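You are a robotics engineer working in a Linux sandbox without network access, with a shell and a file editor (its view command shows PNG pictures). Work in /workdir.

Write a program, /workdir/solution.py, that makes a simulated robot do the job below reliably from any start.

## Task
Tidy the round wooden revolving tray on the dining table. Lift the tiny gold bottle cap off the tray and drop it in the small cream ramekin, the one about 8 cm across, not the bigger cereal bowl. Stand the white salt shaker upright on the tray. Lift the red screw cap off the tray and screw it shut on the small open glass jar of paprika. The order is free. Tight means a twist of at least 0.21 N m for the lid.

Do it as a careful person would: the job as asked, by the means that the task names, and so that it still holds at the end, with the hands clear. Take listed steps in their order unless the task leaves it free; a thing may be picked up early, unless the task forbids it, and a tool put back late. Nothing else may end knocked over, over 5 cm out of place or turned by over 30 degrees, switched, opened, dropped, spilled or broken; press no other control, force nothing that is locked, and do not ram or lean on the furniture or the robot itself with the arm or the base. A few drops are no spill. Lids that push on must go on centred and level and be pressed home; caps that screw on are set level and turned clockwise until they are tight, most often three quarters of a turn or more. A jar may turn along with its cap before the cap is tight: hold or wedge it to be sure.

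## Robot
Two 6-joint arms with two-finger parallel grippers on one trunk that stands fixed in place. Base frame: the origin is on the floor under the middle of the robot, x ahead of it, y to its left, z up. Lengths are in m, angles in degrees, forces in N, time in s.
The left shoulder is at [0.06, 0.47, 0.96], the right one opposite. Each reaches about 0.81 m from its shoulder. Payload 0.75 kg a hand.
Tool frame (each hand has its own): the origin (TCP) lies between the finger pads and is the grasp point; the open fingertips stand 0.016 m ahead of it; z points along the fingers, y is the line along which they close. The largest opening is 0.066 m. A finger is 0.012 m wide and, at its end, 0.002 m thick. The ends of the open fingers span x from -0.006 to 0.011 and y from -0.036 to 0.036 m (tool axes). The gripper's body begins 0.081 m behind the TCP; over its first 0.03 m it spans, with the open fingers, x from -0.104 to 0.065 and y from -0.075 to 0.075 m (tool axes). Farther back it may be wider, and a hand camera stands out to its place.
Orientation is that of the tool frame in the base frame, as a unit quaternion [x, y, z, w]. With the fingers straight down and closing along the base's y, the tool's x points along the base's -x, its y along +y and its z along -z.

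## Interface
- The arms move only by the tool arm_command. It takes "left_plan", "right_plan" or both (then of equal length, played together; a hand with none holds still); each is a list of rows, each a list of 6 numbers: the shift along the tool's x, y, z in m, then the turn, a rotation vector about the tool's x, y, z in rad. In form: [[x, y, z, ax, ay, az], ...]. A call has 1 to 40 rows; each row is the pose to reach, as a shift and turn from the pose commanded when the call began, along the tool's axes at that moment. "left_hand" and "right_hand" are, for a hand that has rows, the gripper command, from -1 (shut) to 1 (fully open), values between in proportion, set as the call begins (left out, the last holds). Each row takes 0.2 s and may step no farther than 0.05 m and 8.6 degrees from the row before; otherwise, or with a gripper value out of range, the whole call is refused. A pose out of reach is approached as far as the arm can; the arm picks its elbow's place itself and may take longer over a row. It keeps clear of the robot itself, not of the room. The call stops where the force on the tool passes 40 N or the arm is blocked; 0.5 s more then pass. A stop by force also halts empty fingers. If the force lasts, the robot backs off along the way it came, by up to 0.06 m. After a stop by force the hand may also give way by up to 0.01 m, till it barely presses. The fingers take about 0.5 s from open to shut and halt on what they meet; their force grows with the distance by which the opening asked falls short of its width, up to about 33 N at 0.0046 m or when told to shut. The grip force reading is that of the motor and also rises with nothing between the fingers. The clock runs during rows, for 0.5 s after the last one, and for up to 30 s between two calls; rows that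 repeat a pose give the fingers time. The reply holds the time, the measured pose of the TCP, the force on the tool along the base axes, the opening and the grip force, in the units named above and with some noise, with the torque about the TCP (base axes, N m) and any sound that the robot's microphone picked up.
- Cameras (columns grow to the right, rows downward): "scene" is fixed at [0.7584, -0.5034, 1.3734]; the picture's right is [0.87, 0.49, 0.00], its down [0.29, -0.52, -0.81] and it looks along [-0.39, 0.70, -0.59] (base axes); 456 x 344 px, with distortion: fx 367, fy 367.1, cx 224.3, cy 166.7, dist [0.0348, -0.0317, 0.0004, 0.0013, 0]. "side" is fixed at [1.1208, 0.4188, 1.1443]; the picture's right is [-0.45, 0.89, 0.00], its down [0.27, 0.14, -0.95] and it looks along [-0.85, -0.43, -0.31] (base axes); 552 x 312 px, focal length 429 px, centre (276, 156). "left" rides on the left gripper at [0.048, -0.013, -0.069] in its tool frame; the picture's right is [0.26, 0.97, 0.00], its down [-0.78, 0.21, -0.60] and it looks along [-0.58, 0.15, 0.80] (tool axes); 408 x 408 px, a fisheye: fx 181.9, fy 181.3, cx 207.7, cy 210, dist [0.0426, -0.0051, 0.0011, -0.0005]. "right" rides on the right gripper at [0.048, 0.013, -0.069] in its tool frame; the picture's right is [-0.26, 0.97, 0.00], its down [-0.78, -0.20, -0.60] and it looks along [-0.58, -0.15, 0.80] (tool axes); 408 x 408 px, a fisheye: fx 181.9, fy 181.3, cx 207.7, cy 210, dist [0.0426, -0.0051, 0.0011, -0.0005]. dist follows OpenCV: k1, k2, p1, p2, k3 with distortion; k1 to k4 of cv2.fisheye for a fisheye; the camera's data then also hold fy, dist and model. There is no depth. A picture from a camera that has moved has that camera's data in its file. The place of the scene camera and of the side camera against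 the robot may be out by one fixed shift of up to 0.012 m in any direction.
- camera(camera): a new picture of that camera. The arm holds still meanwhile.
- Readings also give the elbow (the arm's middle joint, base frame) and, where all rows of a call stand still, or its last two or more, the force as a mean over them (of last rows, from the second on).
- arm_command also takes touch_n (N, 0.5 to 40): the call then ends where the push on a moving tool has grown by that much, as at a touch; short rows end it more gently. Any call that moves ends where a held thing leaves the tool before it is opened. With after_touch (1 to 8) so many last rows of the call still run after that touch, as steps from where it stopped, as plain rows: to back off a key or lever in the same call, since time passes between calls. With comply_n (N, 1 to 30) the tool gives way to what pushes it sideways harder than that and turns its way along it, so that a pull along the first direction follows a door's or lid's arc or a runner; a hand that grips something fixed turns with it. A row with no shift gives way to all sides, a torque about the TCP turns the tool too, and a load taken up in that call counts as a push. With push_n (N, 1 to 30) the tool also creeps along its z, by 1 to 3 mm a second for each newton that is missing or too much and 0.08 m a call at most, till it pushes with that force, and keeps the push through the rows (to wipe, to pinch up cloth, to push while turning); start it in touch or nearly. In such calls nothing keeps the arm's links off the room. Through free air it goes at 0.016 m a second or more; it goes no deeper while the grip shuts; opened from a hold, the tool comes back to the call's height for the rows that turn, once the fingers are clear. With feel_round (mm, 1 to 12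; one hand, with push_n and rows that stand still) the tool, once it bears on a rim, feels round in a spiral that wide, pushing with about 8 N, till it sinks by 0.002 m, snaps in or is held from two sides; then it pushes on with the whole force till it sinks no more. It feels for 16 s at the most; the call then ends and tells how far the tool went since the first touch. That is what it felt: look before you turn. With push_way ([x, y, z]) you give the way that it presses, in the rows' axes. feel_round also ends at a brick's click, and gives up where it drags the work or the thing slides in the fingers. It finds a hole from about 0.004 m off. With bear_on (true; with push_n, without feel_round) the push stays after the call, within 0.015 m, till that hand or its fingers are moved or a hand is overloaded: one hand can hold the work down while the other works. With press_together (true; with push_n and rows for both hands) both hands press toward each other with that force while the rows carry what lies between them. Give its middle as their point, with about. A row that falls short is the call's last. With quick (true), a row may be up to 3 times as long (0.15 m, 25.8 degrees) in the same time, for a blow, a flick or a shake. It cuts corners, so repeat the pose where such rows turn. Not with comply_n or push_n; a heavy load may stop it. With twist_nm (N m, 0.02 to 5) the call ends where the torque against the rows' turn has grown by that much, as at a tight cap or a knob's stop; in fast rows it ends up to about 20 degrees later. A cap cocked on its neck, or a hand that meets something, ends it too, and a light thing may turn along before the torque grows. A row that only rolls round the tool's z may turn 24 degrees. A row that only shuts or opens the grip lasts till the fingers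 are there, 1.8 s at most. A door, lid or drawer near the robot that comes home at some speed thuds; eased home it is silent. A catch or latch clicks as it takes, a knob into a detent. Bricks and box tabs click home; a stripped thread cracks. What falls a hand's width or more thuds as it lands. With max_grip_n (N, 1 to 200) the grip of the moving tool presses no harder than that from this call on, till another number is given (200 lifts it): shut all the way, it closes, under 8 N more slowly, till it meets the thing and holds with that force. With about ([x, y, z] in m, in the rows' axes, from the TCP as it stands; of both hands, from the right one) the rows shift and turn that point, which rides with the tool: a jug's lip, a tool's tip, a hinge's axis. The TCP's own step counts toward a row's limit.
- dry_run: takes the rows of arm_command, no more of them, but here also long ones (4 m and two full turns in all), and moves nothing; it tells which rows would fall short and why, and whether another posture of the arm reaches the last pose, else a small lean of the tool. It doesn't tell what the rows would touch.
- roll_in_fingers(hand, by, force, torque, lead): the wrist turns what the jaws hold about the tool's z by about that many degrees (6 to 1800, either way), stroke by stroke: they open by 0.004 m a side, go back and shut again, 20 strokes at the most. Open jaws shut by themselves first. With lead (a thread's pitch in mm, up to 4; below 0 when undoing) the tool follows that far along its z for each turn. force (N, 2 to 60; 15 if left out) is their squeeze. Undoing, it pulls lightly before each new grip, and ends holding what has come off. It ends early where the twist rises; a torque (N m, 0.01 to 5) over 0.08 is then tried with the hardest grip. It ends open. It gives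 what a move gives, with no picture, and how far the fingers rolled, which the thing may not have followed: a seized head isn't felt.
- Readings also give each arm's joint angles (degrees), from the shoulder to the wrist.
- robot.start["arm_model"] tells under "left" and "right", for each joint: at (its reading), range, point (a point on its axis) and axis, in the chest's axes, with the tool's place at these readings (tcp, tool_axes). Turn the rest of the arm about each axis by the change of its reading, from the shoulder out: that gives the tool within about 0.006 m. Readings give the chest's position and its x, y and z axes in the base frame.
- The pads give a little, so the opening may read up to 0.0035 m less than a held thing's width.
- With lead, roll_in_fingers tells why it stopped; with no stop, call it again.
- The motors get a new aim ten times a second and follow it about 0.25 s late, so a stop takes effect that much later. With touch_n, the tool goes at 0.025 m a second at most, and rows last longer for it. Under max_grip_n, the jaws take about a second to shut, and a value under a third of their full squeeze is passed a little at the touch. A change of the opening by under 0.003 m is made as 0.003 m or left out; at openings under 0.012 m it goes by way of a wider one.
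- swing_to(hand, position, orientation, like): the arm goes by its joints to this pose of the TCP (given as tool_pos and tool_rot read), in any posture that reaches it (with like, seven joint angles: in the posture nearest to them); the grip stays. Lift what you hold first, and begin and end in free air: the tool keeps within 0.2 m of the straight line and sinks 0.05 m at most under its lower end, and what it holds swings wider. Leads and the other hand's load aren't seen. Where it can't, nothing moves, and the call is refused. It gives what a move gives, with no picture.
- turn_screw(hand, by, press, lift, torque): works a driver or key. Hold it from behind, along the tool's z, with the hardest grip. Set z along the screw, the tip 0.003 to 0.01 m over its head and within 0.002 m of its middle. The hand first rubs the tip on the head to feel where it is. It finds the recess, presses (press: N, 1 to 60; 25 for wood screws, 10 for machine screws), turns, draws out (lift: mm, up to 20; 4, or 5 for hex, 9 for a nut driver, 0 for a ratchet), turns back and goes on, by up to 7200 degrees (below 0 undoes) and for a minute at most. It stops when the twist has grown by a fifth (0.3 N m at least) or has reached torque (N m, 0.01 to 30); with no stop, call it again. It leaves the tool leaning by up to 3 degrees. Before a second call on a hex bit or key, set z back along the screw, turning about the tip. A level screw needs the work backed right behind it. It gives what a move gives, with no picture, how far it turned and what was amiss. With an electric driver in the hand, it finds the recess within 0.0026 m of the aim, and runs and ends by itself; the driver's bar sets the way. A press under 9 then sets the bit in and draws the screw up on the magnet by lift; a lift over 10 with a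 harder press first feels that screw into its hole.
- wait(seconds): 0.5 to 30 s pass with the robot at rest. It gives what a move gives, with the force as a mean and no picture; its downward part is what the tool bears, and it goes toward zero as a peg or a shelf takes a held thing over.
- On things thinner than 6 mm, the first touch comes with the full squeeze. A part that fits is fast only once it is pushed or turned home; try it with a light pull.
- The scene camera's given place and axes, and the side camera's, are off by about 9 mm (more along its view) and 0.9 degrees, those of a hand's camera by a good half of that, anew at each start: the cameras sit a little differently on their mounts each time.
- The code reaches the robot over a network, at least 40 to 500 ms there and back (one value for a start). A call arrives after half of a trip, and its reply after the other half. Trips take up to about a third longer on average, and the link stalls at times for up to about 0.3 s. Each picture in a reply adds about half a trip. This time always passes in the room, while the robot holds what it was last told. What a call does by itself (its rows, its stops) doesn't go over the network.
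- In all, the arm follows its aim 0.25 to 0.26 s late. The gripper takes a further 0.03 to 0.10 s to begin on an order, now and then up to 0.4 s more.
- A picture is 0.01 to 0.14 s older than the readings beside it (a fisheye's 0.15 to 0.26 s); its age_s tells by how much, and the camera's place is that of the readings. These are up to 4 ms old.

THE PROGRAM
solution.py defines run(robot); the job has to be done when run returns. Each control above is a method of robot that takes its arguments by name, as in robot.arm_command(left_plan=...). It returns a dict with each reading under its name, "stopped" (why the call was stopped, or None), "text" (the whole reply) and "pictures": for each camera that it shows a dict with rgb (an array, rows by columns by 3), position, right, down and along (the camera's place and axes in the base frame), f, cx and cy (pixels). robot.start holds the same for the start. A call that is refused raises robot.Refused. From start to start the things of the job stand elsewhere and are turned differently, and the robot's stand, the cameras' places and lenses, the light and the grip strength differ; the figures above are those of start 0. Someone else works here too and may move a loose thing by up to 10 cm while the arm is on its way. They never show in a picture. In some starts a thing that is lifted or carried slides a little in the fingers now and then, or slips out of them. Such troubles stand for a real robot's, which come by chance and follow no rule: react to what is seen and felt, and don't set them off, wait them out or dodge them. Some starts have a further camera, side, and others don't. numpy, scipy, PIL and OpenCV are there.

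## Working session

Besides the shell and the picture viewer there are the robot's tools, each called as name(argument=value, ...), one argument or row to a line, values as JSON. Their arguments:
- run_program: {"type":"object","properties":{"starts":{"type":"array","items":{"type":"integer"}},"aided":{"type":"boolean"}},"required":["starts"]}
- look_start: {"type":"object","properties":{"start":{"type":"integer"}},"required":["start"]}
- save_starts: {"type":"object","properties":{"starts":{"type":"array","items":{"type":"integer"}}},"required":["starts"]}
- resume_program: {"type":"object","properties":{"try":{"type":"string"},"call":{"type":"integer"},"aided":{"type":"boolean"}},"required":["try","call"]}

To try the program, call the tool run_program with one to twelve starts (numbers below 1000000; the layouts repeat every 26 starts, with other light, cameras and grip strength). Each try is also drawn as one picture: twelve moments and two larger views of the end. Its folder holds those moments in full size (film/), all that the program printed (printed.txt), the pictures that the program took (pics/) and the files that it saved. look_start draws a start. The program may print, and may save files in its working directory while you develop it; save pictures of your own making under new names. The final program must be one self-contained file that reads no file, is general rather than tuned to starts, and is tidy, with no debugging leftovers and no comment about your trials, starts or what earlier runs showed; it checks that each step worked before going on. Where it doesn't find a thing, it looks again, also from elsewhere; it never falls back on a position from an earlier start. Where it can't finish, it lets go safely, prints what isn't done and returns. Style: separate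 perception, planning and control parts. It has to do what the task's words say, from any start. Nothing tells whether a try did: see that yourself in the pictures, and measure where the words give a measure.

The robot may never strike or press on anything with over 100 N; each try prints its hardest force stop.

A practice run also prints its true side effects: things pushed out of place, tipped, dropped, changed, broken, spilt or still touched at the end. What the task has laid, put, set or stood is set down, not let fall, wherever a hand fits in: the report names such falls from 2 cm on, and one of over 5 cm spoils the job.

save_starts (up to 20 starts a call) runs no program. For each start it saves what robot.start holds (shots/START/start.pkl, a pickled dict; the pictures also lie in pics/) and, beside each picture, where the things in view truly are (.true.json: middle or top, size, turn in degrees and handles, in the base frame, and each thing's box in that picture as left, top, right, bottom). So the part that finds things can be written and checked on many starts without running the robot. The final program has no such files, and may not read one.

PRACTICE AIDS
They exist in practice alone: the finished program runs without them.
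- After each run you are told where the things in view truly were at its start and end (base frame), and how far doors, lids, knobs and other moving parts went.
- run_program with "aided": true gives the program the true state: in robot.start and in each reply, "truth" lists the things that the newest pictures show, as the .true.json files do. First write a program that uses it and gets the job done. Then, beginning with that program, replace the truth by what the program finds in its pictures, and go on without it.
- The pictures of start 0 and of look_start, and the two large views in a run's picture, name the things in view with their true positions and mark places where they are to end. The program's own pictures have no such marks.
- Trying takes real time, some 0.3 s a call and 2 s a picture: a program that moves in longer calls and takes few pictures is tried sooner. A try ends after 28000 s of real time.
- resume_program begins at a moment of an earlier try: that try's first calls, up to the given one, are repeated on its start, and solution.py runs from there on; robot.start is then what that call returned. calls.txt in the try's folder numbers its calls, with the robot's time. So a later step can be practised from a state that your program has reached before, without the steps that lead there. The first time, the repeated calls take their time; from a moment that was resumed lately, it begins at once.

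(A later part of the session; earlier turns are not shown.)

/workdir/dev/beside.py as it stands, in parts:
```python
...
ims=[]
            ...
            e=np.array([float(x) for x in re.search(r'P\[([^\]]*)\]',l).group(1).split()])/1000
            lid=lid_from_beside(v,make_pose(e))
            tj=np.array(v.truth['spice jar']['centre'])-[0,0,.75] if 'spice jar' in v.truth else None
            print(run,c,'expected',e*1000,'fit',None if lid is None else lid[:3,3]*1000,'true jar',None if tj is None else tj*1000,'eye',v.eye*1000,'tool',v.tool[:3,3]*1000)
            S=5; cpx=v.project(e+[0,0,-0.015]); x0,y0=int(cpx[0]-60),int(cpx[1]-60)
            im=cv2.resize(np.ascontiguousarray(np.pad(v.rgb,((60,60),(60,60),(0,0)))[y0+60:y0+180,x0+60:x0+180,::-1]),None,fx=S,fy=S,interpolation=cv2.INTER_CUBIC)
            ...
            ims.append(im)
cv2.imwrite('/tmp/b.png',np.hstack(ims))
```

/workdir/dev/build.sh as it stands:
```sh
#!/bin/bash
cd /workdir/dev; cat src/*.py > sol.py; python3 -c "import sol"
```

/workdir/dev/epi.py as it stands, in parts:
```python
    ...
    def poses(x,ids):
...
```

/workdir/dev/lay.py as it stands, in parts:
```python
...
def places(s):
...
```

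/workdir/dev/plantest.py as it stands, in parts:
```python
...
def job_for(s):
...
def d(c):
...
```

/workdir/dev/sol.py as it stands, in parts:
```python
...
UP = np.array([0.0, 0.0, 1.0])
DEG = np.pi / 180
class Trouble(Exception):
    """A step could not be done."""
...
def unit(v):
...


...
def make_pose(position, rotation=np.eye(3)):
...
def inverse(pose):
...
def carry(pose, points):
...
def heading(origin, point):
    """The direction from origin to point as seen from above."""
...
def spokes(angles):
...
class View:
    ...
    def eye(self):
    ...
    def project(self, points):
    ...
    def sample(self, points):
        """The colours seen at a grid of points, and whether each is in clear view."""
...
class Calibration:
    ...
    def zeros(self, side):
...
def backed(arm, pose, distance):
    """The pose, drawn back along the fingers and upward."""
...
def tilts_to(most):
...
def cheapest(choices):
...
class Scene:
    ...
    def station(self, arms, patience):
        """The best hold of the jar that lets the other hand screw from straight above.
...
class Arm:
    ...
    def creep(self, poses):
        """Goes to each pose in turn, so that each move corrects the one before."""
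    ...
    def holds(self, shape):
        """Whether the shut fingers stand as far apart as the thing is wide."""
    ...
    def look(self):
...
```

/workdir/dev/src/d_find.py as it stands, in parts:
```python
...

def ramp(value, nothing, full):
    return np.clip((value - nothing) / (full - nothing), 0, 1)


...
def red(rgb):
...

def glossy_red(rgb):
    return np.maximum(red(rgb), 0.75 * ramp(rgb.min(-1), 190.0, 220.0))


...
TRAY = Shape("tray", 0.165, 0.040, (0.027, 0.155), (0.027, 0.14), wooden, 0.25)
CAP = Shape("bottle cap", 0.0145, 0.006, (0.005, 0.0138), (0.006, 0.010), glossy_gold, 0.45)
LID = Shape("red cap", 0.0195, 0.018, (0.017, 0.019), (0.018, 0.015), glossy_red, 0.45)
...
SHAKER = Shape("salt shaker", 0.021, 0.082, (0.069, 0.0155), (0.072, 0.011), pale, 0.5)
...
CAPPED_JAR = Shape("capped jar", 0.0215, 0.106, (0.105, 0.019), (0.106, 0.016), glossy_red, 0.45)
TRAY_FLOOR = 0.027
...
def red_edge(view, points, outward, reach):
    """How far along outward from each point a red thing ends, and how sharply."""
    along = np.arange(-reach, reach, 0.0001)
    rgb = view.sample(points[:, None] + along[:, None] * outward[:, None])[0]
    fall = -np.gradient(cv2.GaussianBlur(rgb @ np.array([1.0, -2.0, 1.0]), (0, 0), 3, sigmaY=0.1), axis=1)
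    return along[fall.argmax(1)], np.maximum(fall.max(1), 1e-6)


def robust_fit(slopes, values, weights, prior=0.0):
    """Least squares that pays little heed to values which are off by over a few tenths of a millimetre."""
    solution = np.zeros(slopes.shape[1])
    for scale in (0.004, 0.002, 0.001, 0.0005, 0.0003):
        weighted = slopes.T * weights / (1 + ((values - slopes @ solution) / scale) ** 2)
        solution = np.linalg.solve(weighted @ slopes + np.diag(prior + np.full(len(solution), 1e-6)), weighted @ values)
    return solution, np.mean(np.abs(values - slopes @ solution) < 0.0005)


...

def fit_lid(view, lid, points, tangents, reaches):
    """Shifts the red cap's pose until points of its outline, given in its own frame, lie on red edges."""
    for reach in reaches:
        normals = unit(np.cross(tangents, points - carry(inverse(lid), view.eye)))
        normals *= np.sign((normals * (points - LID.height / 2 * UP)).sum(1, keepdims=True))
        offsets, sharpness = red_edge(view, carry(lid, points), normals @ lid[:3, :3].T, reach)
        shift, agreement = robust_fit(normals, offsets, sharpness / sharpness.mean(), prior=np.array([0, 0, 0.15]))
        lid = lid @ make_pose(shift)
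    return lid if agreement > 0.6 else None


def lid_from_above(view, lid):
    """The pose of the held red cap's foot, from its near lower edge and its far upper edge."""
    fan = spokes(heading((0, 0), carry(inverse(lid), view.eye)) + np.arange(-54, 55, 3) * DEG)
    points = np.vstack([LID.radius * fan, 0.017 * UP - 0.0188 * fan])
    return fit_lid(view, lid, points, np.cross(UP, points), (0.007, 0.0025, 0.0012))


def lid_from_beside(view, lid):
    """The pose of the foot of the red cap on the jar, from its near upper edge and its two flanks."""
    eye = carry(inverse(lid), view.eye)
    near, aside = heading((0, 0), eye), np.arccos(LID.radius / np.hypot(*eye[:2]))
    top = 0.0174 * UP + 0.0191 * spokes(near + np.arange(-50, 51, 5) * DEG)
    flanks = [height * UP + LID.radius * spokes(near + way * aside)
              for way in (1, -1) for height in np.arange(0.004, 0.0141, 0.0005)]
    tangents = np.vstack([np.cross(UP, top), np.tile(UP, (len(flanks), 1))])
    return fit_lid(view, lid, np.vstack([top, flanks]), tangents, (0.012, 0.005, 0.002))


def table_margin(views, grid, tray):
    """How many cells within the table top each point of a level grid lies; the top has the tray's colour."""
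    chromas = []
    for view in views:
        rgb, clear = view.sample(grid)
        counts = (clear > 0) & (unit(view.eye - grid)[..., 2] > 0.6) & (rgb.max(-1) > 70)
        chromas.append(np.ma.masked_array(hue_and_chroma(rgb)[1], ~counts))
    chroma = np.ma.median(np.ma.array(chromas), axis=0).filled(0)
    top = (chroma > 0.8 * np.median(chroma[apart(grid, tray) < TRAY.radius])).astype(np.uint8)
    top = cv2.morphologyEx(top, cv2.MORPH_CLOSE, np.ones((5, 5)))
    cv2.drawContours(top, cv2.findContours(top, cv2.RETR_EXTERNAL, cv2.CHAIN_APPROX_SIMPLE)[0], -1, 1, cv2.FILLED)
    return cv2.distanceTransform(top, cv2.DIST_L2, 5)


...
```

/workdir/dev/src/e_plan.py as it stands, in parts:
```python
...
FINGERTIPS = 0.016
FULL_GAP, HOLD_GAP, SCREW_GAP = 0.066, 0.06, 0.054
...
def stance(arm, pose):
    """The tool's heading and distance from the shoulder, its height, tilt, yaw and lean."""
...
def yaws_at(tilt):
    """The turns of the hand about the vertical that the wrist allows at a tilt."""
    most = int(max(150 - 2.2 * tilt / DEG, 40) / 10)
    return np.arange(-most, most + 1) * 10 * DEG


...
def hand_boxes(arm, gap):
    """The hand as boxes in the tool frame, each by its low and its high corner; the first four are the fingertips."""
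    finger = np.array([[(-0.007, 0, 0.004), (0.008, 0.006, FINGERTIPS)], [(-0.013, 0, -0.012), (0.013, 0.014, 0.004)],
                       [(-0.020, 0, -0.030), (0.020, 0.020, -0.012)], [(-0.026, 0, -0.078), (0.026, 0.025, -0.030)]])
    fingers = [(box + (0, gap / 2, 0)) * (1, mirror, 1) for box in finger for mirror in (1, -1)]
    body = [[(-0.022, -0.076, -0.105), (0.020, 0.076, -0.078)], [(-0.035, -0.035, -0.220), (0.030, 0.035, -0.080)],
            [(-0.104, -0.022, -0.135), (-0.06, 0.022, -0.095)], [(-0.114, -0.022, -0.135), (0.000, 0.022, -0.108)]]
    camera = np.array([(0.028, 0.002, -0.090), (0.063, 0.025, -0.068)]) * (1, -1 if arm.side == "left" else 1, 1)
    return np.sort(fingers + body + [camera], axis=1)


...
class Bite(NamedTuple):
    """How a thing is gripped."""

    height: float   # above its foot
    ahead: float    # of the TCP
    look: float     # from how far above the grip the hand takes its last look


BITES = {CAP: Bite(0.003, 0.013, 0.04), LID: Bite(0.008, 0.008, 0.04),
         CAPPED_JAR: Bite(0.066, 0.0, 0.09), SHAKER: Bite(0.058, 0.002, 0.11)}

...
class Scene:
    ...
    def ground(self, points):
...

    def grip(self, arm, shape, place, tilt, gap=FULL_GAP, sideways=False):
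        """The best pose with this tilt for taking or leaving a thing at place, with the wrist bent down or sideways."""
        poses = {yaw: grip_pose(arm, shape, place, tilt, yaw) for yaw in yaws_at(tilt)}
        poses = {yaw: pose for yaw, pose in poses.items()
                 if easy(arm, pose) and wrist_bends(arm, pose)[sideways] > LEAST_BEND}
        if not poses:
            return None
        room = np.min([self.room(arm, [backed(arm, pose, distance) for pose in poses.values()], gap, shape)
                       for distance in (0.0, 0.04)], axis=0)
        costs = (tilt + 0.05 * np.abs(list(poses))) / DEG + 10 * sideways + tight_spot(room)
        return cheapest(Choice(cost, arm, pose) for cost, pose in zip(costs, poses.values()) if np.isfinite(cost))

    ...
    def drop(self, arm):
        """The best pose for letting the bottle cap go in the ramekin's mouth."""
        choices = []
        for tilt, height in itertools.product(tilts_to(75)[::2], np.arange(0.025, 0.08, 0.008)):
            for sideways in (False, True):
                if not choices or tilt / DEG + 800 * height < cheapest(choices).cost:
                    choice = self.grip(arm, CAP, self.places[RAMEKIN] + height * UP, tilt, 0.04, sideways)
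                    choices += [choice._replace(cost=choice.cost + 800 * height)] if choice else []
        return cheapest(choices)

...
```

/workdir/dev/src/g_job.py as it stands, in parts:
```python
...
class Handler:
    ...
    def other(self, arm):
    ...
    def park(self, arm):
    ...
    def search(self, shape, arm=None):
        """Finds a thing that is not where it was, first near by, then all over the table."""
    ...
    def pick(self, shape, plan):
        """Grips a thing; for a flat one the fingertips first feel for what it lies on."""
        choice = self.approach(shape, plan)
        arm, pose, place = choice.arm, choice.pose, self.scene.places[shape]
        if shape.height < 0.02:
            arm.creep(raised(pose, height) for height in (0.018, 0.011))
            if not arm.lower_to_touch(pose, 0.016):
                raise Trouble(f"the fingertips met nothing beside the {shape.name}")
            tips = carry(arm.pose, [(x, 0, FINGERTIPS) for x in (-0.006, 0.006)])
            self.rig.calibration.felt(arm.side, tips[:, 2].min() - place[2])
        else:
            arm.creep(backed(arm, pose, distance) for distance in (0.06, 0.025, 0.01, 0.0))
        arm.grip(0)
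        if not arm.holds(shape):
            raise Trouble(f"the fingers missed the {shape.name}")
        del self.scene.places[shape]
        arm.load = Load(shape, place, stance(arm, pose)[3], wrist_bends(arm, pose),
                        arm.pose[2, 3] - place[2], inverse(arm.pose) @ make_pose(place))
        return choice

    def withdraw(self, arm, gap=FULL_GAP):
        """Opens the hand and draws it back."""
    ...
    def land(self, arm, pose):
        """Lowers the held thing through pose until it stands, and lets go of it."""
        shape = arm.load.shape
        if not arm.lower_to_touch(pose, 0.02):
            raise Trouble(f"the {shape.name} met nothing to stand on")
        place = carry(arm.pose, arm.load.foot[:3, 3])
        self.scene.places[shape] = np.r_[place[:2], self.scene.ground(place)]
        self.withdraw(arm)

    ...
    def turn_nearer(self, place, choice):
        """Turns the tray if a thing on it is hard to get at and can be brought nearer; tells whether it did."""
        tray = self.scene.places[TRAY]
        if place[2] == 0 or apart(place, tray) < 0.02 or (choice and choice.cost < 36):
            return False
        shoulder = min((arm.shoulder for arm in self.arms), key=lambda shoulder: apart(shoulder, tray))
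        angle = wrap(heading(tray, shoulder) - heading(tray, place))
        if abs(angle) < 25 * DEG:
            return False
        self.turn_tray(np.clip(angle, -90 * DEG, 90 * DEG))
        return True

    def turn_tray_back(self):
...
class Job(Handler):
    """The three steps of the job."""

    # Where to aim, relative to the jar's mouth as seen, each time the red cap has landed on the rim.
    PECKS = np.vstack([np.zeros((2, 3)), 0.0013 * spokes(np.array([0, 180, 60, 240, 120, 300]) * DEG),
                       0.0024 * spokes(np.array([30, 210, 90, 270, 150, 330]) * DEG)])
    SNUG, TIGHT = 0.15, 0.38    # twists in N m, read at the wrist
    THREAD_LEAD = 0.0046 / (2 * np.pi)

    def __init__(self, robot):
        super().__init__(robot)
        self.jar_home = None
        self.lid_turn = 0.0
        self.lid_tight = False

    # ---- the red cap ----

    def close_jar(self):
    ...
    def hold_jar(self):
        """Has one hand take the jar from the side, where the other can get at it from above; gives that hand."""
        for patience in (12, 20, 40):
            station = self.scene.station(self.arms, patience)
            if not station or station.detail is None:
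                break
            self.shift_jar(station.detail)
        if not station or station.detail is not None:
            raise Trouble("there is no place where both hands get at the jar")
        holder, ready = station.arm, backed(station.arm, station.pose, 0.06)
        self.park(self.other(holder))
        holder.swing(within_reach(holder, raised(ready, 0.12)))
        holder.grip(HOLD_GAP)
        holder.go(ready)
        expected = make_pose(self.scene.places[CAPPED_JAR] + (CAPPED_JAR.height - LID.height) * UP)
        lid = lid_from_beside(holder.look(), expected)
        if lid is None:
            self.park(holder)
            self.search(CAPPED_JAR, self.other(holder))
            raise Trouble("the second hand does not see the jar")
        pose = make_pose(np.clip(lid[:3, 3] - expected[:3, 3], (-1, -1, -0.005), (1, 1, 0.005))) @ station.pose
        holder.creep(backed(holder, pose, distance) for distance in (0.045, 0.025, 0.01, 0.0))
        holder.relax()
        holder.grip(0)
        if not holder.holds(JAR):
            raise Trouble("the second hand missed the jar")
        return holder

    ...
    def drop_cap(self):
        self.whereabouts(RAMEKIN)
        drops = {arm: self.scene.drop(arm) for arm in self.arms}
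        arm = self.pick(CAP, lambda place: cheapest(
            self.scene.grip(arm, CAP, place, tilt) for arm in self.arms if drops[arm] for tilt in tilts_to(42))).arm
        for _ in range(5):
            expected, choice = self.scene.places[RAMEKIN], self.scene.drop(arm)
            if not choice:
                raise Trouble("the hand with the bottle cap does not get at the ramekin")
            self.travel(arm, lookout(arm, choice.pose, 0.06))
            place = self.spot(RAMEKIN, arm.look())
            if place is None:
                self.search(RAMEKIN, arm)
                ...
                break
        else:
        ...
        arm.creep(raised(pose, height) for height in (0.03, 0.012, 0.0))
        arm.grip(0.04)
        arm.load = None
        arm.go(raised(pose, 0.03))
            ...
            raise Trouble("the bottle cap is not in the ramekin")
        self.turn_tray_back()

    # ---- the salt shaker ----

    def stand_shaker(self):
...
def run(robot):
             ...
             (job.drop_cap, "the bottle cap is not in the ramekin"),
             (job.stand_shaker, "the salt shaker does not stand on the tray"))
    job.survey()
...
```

View /tmp/b.png

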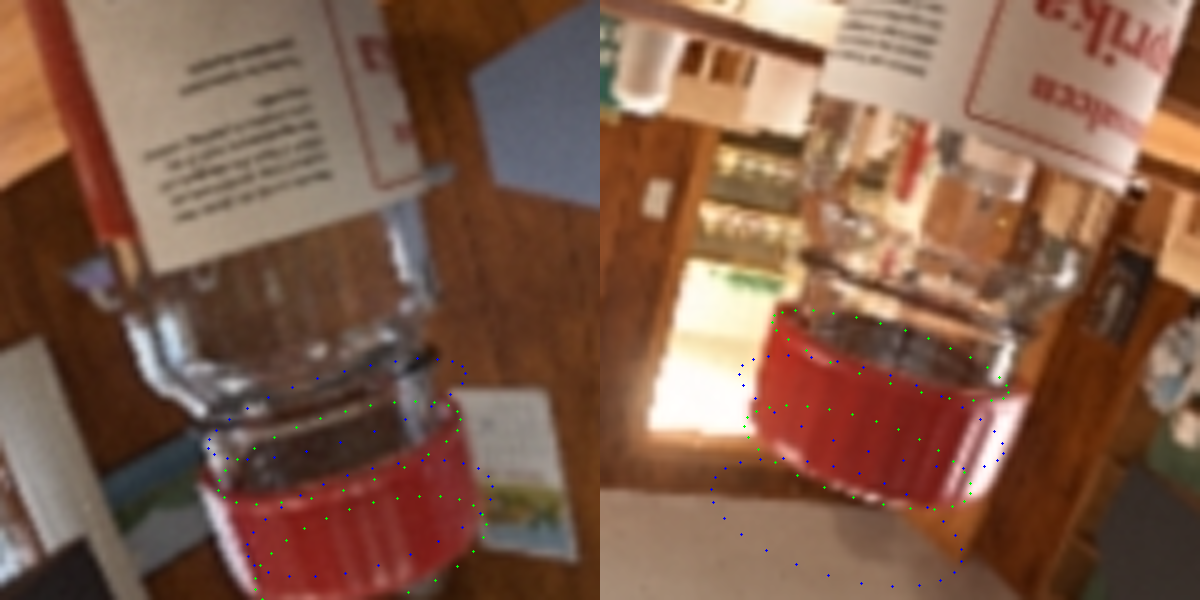

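```bash
cd /workdir/dev; python3 - <<'E'
import re
def sub(f,a,b,n=1):
    s=open(f).read(); assert s.count(a)>=1,(f,a); assert n==0 or s.count(a)==n,(f,a,s.count(a)); open(f,'w').write(s.replace(a,b))
f='src/d_find.py'
sub(f,'def robust_fit(slopes, values, weights, prior=0.0):','def robust_fit(slopes, values, weights, prior=0.0):')
sub(f,'np.diag(prior + np.full(len(solution), 1e-6))','prior + 1e-6 * np.eye(len(solution))')
sub(f,'''def fit_lid(view, lid, points, tangents, reaches):
    """Shifts the red cap's pose until points of its outline, given in its own frame, lie on red edges."""''','''def fit_lid(view, lid, points, tangents, reaches, known):
    """Shifts the red cap's pose until points of its outline lie on red edges, but less so along the vector known."""''')
sub(f,'prior=np.array([0, 0, 0.15]))','np.outer(known, known))')
sub(f,'(0.007, 0.0025, 0.0012))','(0.007, 0.0025, 0.0012), 0.4 * UP)')
sub(f,'''    """The pose of the foot of the red cap on the jar, from its near upper edge and its two flanks."""''','''    """The pose of the foot of the red cap on the jar, from its near edges and its flanks; its distance is kept."""''')
sub(f,'''    top = 0.0174 * UP + 0.0191 * spokes(near + np.arange(-50, 51, 5) * DEG)
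''','''    fan = 0.0193 * spokes(near + np.arange(-50, 51, 5) * DEG)
    edges = np.vstack([fan, fan + 0.0174 * UP])
''')
sub(f,'''    tangents = np.vstack([np.cross(UP, top), np.tile(UP, (len(flanks), 1))])
    return fit_lid(view, lid, np.vstack([top, flanks]), tangents, (0.012, 0.005, 0.002))''','''    tangents = np.vstack([np.cross(UP, edges), np.tile(UP, (len(flanks), 1))])
    return fit_lid(view, lid, np.vstack([edges, flanks]), tangents, (0.015, 0.006, 0.003), 100 * spokes(near))''')
f='src/e_plan.py'
sub(f,'''    most = int(max(150 - 2.2 * tilt / DEG, 40) / 10)
    return np.arange(-most, most + 1) * 10 * DEG''','''    most = int(max(150 - 2.2 * tilt / DEG, 40) / 5)
    return np.arange(-most, most + 1) * 5 * DEG''')
sub(f,'''[[(-0.007, 0, 0.004), (0.008, 0.006, FINGERTIPS)], [(-0.013, 0, -0.012), (0.013, 0.014, 0.004)],''','''[[(-0.008, 0, -0.001), (0.008, 0.007, FINGERTIPS)], [(-0.013, 0, -0.012), (0.013, 0.014, -0.001)],''')
sub(f,'''    look: float     # from how far above the grip the hand takes its last look
''','''    look: float     # from how far above the grip the hand takes its last look
    gap: float      # how far the fingers open
''')
sub(f,'''BITES = {CAP: Bite(0.003, 0.013, 0.04), LID: Bite(0.008, 0.008, 0.04),
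         CAPPED_JAR: Bite(0.066, 0.0, 0.09), SHAKER: Bite(0.058, 0.002, 0.11)}''','''BITES = {CAP: Bite(0.003, 0.013, 0.04, 0.043), LID: Bite(0.008, 0.008, 0.04, SCREW_GAP),
         CAPPED_JAR: Bite(0.066, 0.0, 0.09, FULL_GAP), SHAKER: Bite(0.058, 0.002, 0.11, FULL_GAP)}''')
sub(f,'def grip(self, arm, shape, place, tilt, gap=FULL_GAP, sideways=False):','def grip(self, arm, shape, place, tilt, sideways=False):')
sub(f,'for pose in poses.values()], gap, shape)','for pose in poses.values()], BITES[shape].gap, shape)')
sub(f,'tilt, 0.04, sideways)','tilt, sideways)')
f='src/g_job.py'
sub(f,'''        arm, pose, place = choice.arm, choice.pose, self.scene.places[shape]
        if shape.height < 0.02:
''','''        arm, pose, place = choice.arm, choice.pose, self.scene.places[shape]
        if shape.height < 0.02:
            arm.grip(BITES[shape].gap)
''')
sub(f,'''        arm.grip(0.04)
        arm.load = None''','''        arm.grip(BITES[CAP].gap)
        arm.load = None''')
sub(f,'''        self.scene.places[shape] = np.r_[place[:2], self.scene.ground(place)]
        self.withdraw(arm)''','''        self.scene.places[shape] = np.r_[place[:2], self.scene.ground(place)]
        self.withdraw(arm, BITES[shape].gap)''')
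sub(f,'''        if not arm.holds(shape):
            raise Trouble(f"the fingers missed the {shape.name}")''','''        if not arm.holds(shape):
            self.withdraw(arm, BITES[shape].gap)
            raise Trouble(f"the fingers missed the {shape.name}")''')
sub(f,'(choice and choice.cost < 36)','(choice and stance(choice.arm, choice.pose)[3] < 31 * DEG)')
sub(f,'(-1, -1, -0.005), (1, 1, 0.005)','(-1, -1, -0.01), (1, 1, 0.01)')
sub(f,'''        self.turn_tray_back()

    # ---- the salt''','''
    # ---- the salt''')
sub(f,'''             (job.stand_shaker, "the salt shaker does not stand on the tray"))''','''             (job.turn_tray_back, "the tray is not turned back"),
             (job.stand_shaker, "the salt shaker does not stand on the tray"))''')
E
./build.sh; python3 beside.py 025_start7 025_start3; cat > /tmp/rim.py <<'E'
import sys; sys.path.insert(0,'/workdir/dev')
E
sed -n 1,60p plantest.py
```

```text
025_start7 71 expected [262.9 197.7  88. ] fit None true jar [266. 196.  50.] eye [250.44  68.13  54.33] tool [263.67 147.39  95.76]
025_start3 62 expected [340.7 -52.1  88. ] fit None true jar [341. -55.  50.] eye [272.25  52.08  51.04] tool [312.8   -8.14  86.2 ]
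import sys,time; sys.path.insert(0,'/workdir/dev')
from ds import *
from lay import places
class Fake: Refused=Exception
def on_table(s,p,tray,m):
    if s in (1,3,6,13,16,19): return (p[...,0]>0.26+m)&(p[...,1]<0.125-m)
    return ((p-tray)@np.array([-0.707,-0.707,0])<0.195-m)
def job_for(s):
    r=Fake(); r.start=pickle.load(open(f'/workdir/shots/{s}/start.pkl','rb')); j=Job(r); P=places(s)
    for k,sh,z in (('tray',TRAY,0),('cap',CAP,TRAY_FLOOR),('lid',LID,TRAY_FLOOR),('jar',JAR,0),('ram',RAMEKIN,0),('sh',SHAKER,0)): j.scene.places[sh]=np.r_[P[k],z]
    for a in j.arms: a.eye=np.array([0.048,-0.013 if a.side=='left' else 0.013,-0.069])
    g=level_grid(Scene.MIDDLE,Scene.HALF,0.01).reshape(-1,3); j.scene.standing_room=g[on_table(s%26,g,j.scene.places[TRAY],0.04)]
    return j
def d(c):
    if not c: return 'NONE'
    s=stance(c.arm,c.pose); return '%s t%2.0f y%4.0f c%2.0f'%(c.arm.side[0],s[3]/DEG,s[4]/DEG,c.cost)
class Held:
    def __init__(s,c): s.pose=c.pose; s.side=c.arm.side; s.gap=0.041
if __name__=='__main__':
  for s in map(int,sys.argv[2:]) if sys.argv[2:] else range(26):
    t=time.time(); j=job_for(s); S=j.scene; jar=S.places[JAR]; o=[]
    if 'l' in sys.argv[1]:
        c=cheapest(S.transfer(a,LID,S.places[LID],[jar+JAR.height*UP],39) for a in j.arms); o.append('lid '+d(c))
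        a=c.arm; seat=S.grip(a,LID,jar+JAR.height*UP,stance(a,c.pose)[3]); o.append('seat '+d(seat)); ov=S.overlook(a,jar,seat.pose); o.append('ov %s'%(ov and round(ov.cost/DEG)))
    del S.places[LID]; del S.places[JAR]; S.places[CAPPED_JAR]=jar
    if 'j' in sys.argv[1]:
        c=S.station(j.arms,12); o.append('hold '+d(c)); spot=jar if c.detail is None else c.detail
        o.append('room %2.0f'%(1000*S.room(c.arm,[c.pose],HOLD_GAP,CAPPED_JAR)[0])+' q%s'%np.round(c.arm.posture_for(c.pose)[3:]/DEG).astype(int))
        o.append('stroke %4.0f %4.0f'%tuple(np.array(screwing_stroke(j.other(c.arm),spot,Held(c)))/DEG))
        if c.detail is not None: o.append('(%.2f %.2f) %3.0fmm '%(*spot[:2],1000*apart(spot,jar))+d(cheapest(S.shift(a,jar,spot) for a in j.arms)))
    if 'c' in sys.argv[1]:
        dr={a:S.drop(a) for a in j.arms}; c=cheapest(S.grip(a,CAP,S.places[CAP],t) for a in j.arms if dr[a] for t in tilts_to(42)); o.append('cap '+d(c)); x=dr[c.arm] if c else cheapest(dr.values()); o.append('drop '+d(x)+' z%.0f'%(1000*carry(x.pose,0.013*UP)[2]))
    del S.places[CAP]
    if 's' in sys.argv[1]:
        mid=S.places[TRAY]+TRAY_FLOOR*UP
        c=cheapest(S.transfer(a,SHAKER,S.places[SHAKER],[mid+off*spokes(heading(mid,a.shoulder)) for off in (0,.03,.055)],72) for a in j.arms); o.append('sh '+d(c)+(' o%.0f'%(1000*apart(c.detail,mid)) if c else ''))
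    print('%2d'%s,'|'.join(o),'%.0fs'%(time.time()-t))
```

View /tmp/b.png

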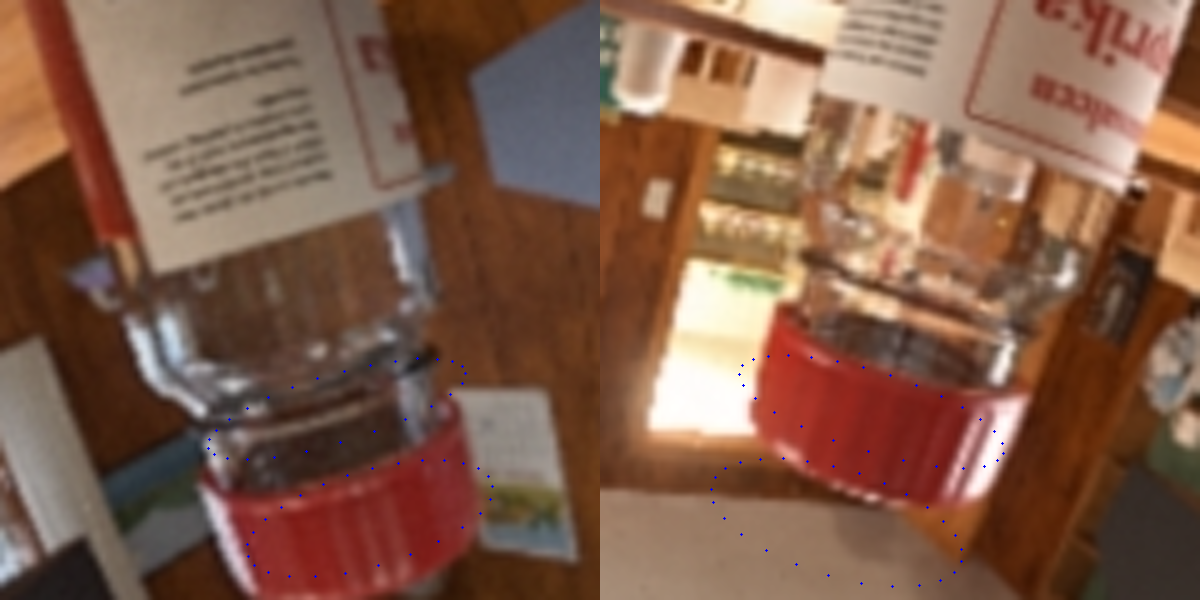

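```bash
cd /workdir/dev; python3 - <<'E'
s=open('src/d_find.py').read()
a=s.index('def fit_lid('); b=s.index('def table_margin')
new='''def lid_from_above(view, lid):
    """The pose of the held red cap's foot, from its near lower edge and its far upper edge; lid is the expected one."""
    fan = spokes(heading((0, 0), carry(inverse(lid), view.eye)) + np.arange(-54, 55, 3) * DEG)
    points = np.vstack([LID.radius * fan, 0.017 * UP - 0.0188 * fan])
    for reach in (0.007, 0.0025, 0.0012):
        normals = unit(np.cross(np.cross(UP, points), points - carry(inverse(lid), view.eye)))
        normals *= np.sign((normals * (points - LID.height / 2 * UP)).sum(1, keepdims=True))
        offsets, sharpness = red_edge(view, carry(lid, points), normals @ lid[:3, :3].T, reach)
        shift, agreement = robust_fit(normals, offsets, sharpness / sharpness.mean(), prior=np.array([0, 0, 0.15]))
        lid = lid @ make_pose(shift)
    return lid if agreement > 0.6 else None


def lid_from_beside(view, foot):
    """How far aside and upward of the expected foot the red cap on the jar shows from the side, if it does."""
    near, heights = heading(foot, view.eye), np.arange(0.001, 0.0175, 0.002)
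    fan, aside = LID.radius * spokes(near + np.arange(-70, 71, 10) * DEG), spokes(near + np.pi / 2)
    inside = np.vstack([fan + height * UP for height in heights])
    around = np.vstack([fan + height * UP for height in (-0.003, -0.001, 0.019, 0.021)]
                       + [np.outer(heights, UP) + reach * aside for reach in (-0.023, -0.021, 0.021, 0.023)])
    shifts = np.array([across * aside + up * UP
                       for across in np.arange(-0.02, 0.02, 0.0005) for up in np.arange(-0.014, 0.014, 0.0005)])
    scores = (glossy_red(view.sample(foot + shifts[:, None] + inside)[0]).mean(1)
              - red(view.sample(foot + shifts[:, None] + around)[0]).mean(1))
    return shifts[scores.argmax()] if scores.max() > 0.6 else None


'''
s=s[:a]+new+s[b:]
s=s.replace('prior + 1e-6 * np.eye(len(solution))','np.diag(prior + np.full(len(solution), 1e-6))')
open('src/d_find.py','w').write(s)
s=open('src/g_job.py').read()
a=s.index('        expected = make_pose(self.scene.places[CAPPED_JAR]'); b=s.index('        holder.creep(backed(holder, pose')
s=s[:a]+'''        shift = lid_from_beside(holder.look(), self.scene.places[CAPPED_JAR] + self.SEATED_LID * UP)
        if shift is None:
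            self.park(holder)
            self.search(CAPPED_JAR, self.other(holder))
            raise Trouble("the second hand does not see the jar")
        pose = make_pose(shift) @ station.pose
'''+s[b:]
s=s.replace('''    THREAD_LEAD = 0.0046 / (2 * np.pi)
''','''    THREAD_LEAD = 0.0046 / (2 * np.pi)
    SEATED_LID = 0.0895         # the height of the red cap's foot before it is turned
''')
open('src/g_job.py','w').write(s)
s=open('beside.py').read()
s=s.replace('''re.search(r'P\\[([^\\]]*)\\]',l)''','''re.search(r'\\[([^\\]]*)\\]',l)''').replace('lid=lid_from_beside(v,make_pose(e))','e[2]=.0895; sh=lid_from_beside(v,e); lid=None if sh is None else make_pose(e+sh)')
s=s.replace("cv2.imwrite('/tmp/b.png',np.hstack(ims))","ims+=[ims[0]*0]*(-len(ims)%4 if len(ims)>4 else 0); cv2.imwrite('/tmp/b.png',np.vstack([np.hstack(ims[i:i+4]) for i in range(0,len(ims),4)]))").replace('S=5; cpx=v.project(e+[0,0,-0.015])','S=3; cpx=v.project(e+[0,0,0.005])')
open('beside.py','w').write(s)
E
./build.sh; rm -f /tmp/b.png; python3 beside.py 025_start7 025_start3
cat > rimtest.py <<'E'
from plantest import *
for s in (7,3):
    j=job_for(s); S=j.scene; tr=S.places[TRAY]
    for sh,r in ((CAP,0.1405),(LID,0.1355)):
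        o=[]; t=time.time()
        for a in range(0,360,30):
            p=tr+TRAY_FLOOR*UP+r*spokes(a*DEG+0.03); S.places[sh]=p
            o.append(d(cheapest(S.grip(x,sh,p,t) for x in j.arms for t in tilts_to(42))))
        del S.places[sh]
        print(s,sh.name,'|'.join(o),'%.1fs'%((time.time()-t)/12))
E
python3 rimtest.py
```

```text
025_start7 71 expected [262.9 197.7  89.5] fit None true jar [266. 196.  50.] eye [250.44  68.13  54.33] tool [263.67 147.39  95.76]
025_start3 62 expected [340.7 -52.1  89.5] fit [343.21 -50.45  76.  ] true jar [341. -55.  50.] eye [272.25  52.08  51.04] tool [312.8   -8.14  86.2 ]
7 bottle cap l t33 y  30 c50|l t24 y  55 c44|l t 0 y  85 c29|l t 0 y -65 c27|l t 0 y -30 c29|l t 0 y  10 c26|l t 0 y  50 c27|l t 0 y  85 c31|l t12 y -65 c37|l t30 y -40 c47|l t33 y -15 c50|l t36 y   5 c51 0.3s
7 red cap l t30 y  30 c44|l t21 y  55 c38|l t 0 y  85 c28|l t 0 y -65 c27|l t 0 y -20 c25|l t 0 y   5 c24|l t 0 y  50 c26|l t 0 y  75 c28|l t12 y -65 c31|l t30 y -40 c46|l t33 y -15 c49|l t33 y  10 c48 0.2s
3 bottle cap r t 3 y -25 c28|r t 9 y  -0 c29|r t 3 y  25 c29|r t 0 y  45 c27|r t 0 y  75 c31|r t 0 y -75 c30|r t 0 y -40 c28|r t 0 y  -0 c25|r t 0 y  40 c27|r t 0 y  75 c29|r t 0 y -75 c31|r t 0 y -45 c28 0.3s
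3 red cap r t 3 y -25 c26|r t 6 y   0 c25|r t 3 y  25 c26|r t 0 y  40 c26|r t 0 y  75 c27|r t 0 y -70 c28|r t 0 y -35 c26|r t 0 y  -0 c23|r t 0 y  35 c26|r t 0 y  70 c28|r t 0 y -75 c27|r t 0 y -40 c26 0.3s
```

View /tmp/b.png

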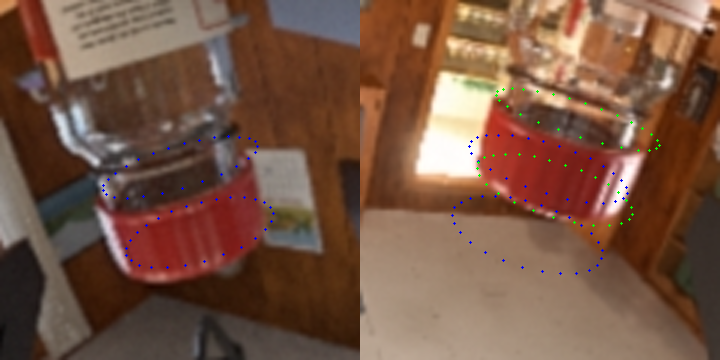

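```bash
cd /workdir/dev; python3 - <<'E'
s=open('src/d_find.py').read()
s=s.replace('''def glossy_red(rgb):''','''def crimson(rgb):
    """A strict red, which dark wood is not."""
    return ramp(rgb @ REDNESS / np.maximum(rgb[..., 0], 1), 0.25, 0.5)


def glossy_red(rgb):''').replace('''def ramp(value''','''REDNESS = np.array([1.0, -2.0, 1.0])


def ramp(value''').replace('rgb @ np.array([1.0, -2.0, 1.0])','rgb @ REDNESS')
s=s.replace('''    scores = (glossy_red(view.sample(foot + shifts[:, None] + inside)[0]).mean(1)
              - red(view.sample(foot + shifts[:, None] + around)[0]).mean(1))
    return shifts[scores.argmax()] if scores.max() > 0.6 else None''','''    scores = np.subtract(*(crimson(view.sample(foot + shifts[:, None] + points)[0]).mean(1) for points in (inside, around)))
    return shifts[scores.argmax()] if scores.max() > 0.4 else None''')
open('src/d_find.py','w').write(s)
E
./build.sh; rm -f /tmp/b.png; python3 beside.py 025_start7 025_start3; python3 - <<'E'
import cv2,numpy as np
im=cv2.imread('/tmp/b.png')[...,::-1].astype(float)
for n,p in (('lid',(240,170)),('wood',(150,300)),('lid2',(160,540)),('wood2',(230,500)),('wood3',(200,650))):
    c=im[p[0]-2:p[0]+2,p[1]-2:p[1]+2].mean((0,1)); print(n,c.round(),round(c@[1,-2,1]/c[0],2))
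E
```

```text
025_start7 71 expected [262.9 197.7  89.5] fit [263.4  197.65  92.5 ] true jar [266. 196.  50.] eye [250.44  68.13  54.33] tool [263.67 147.39  95.76]
025_start3 62 expected [340.7 -52.1  89.5] fit [344.04 -49.9   76.5 ] true jar [341. -55.  50.] eye [272.25  52.08  51.04] tool [312.8   -8.14  86.2 ]
lid [132.  33.  28.] 0.71
wood [120.  94.  78.] 0.07
lid2 [134.  51.  27.] 0.44
wood2 [151. 120.  97.] 0.05
wood3 [83. 34. 11.] 0.3
```

View /tmp/b.png

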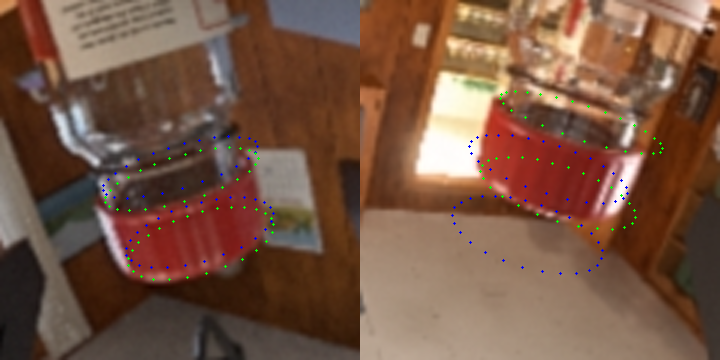

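```bash
cd /workdir/dev; python3 - <<'E'
s=open('src/d_find.py').read()
a=s.index('def lid_from_beside('); b=s.index('def table_margin')
s=s[:a]+'''def lid_from_beside(view, foot):
    """How far from the expected foot the red cap on the jar shows from the side, if it shows."""
    near, heights = heading(foot, view.eye), np.arange(0.001, 0.0175, 0.002)
    fan, aside = LID.radius * spokes(near + np.arange(-70, 71, 10) * DEG), spokes(near + np.pi / 2)
    inside = np.vstack([fan + height * UP for height in heights])
    around = np.vstack([fan + height * UP for height in (-0.003, -0.001, 0.019, 0.021)]
                       + [np.outer(heights, UP) + reach * aside for reach in (-0.023, -0.021, 0.021, 0.023)])
    shift = np.zeros(3)
    for step, count in ((0.002, 11), (0.0005, 6)):
        shifts = shift + step * np.array(list(itertools.product(range(-count, count + 1), repeat=3)))
        within, without = (crimson(view.sample(foot + shifts[:, None] + points)[0]).mean(1) for points in (inside, around))
        scores = within - without - 100 * (shifts ** 2).sum(1)
        shift = shifts[scores.argmax()]
    return shift if scores.max() > 0.35 else None


'''+s[b:]
open('src/d_find.py','w').write(s)
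E
./build.sh; rm -f /tmp/b.png; time python3 beside.py 025_start7 025_start3
```

```text
025_start7 71 expected [262.9 197.7  89.5] fit [265.4 205.7  95. ] true jar [266. 196.  50.] eye [250.44  68.13  54.33] tool [263.67 147.39  95.76]
025_start3 62 expected [340.7 -52.1  89.5] fit [351.2 -66.6  82. ] true jar [341. -55.  50.] eye [272.25  52.08  51.04] tool [312.8   -8.14  86.2 ]
real	0m2.927s
user	0m2.695s
sys	0m0.454s
```

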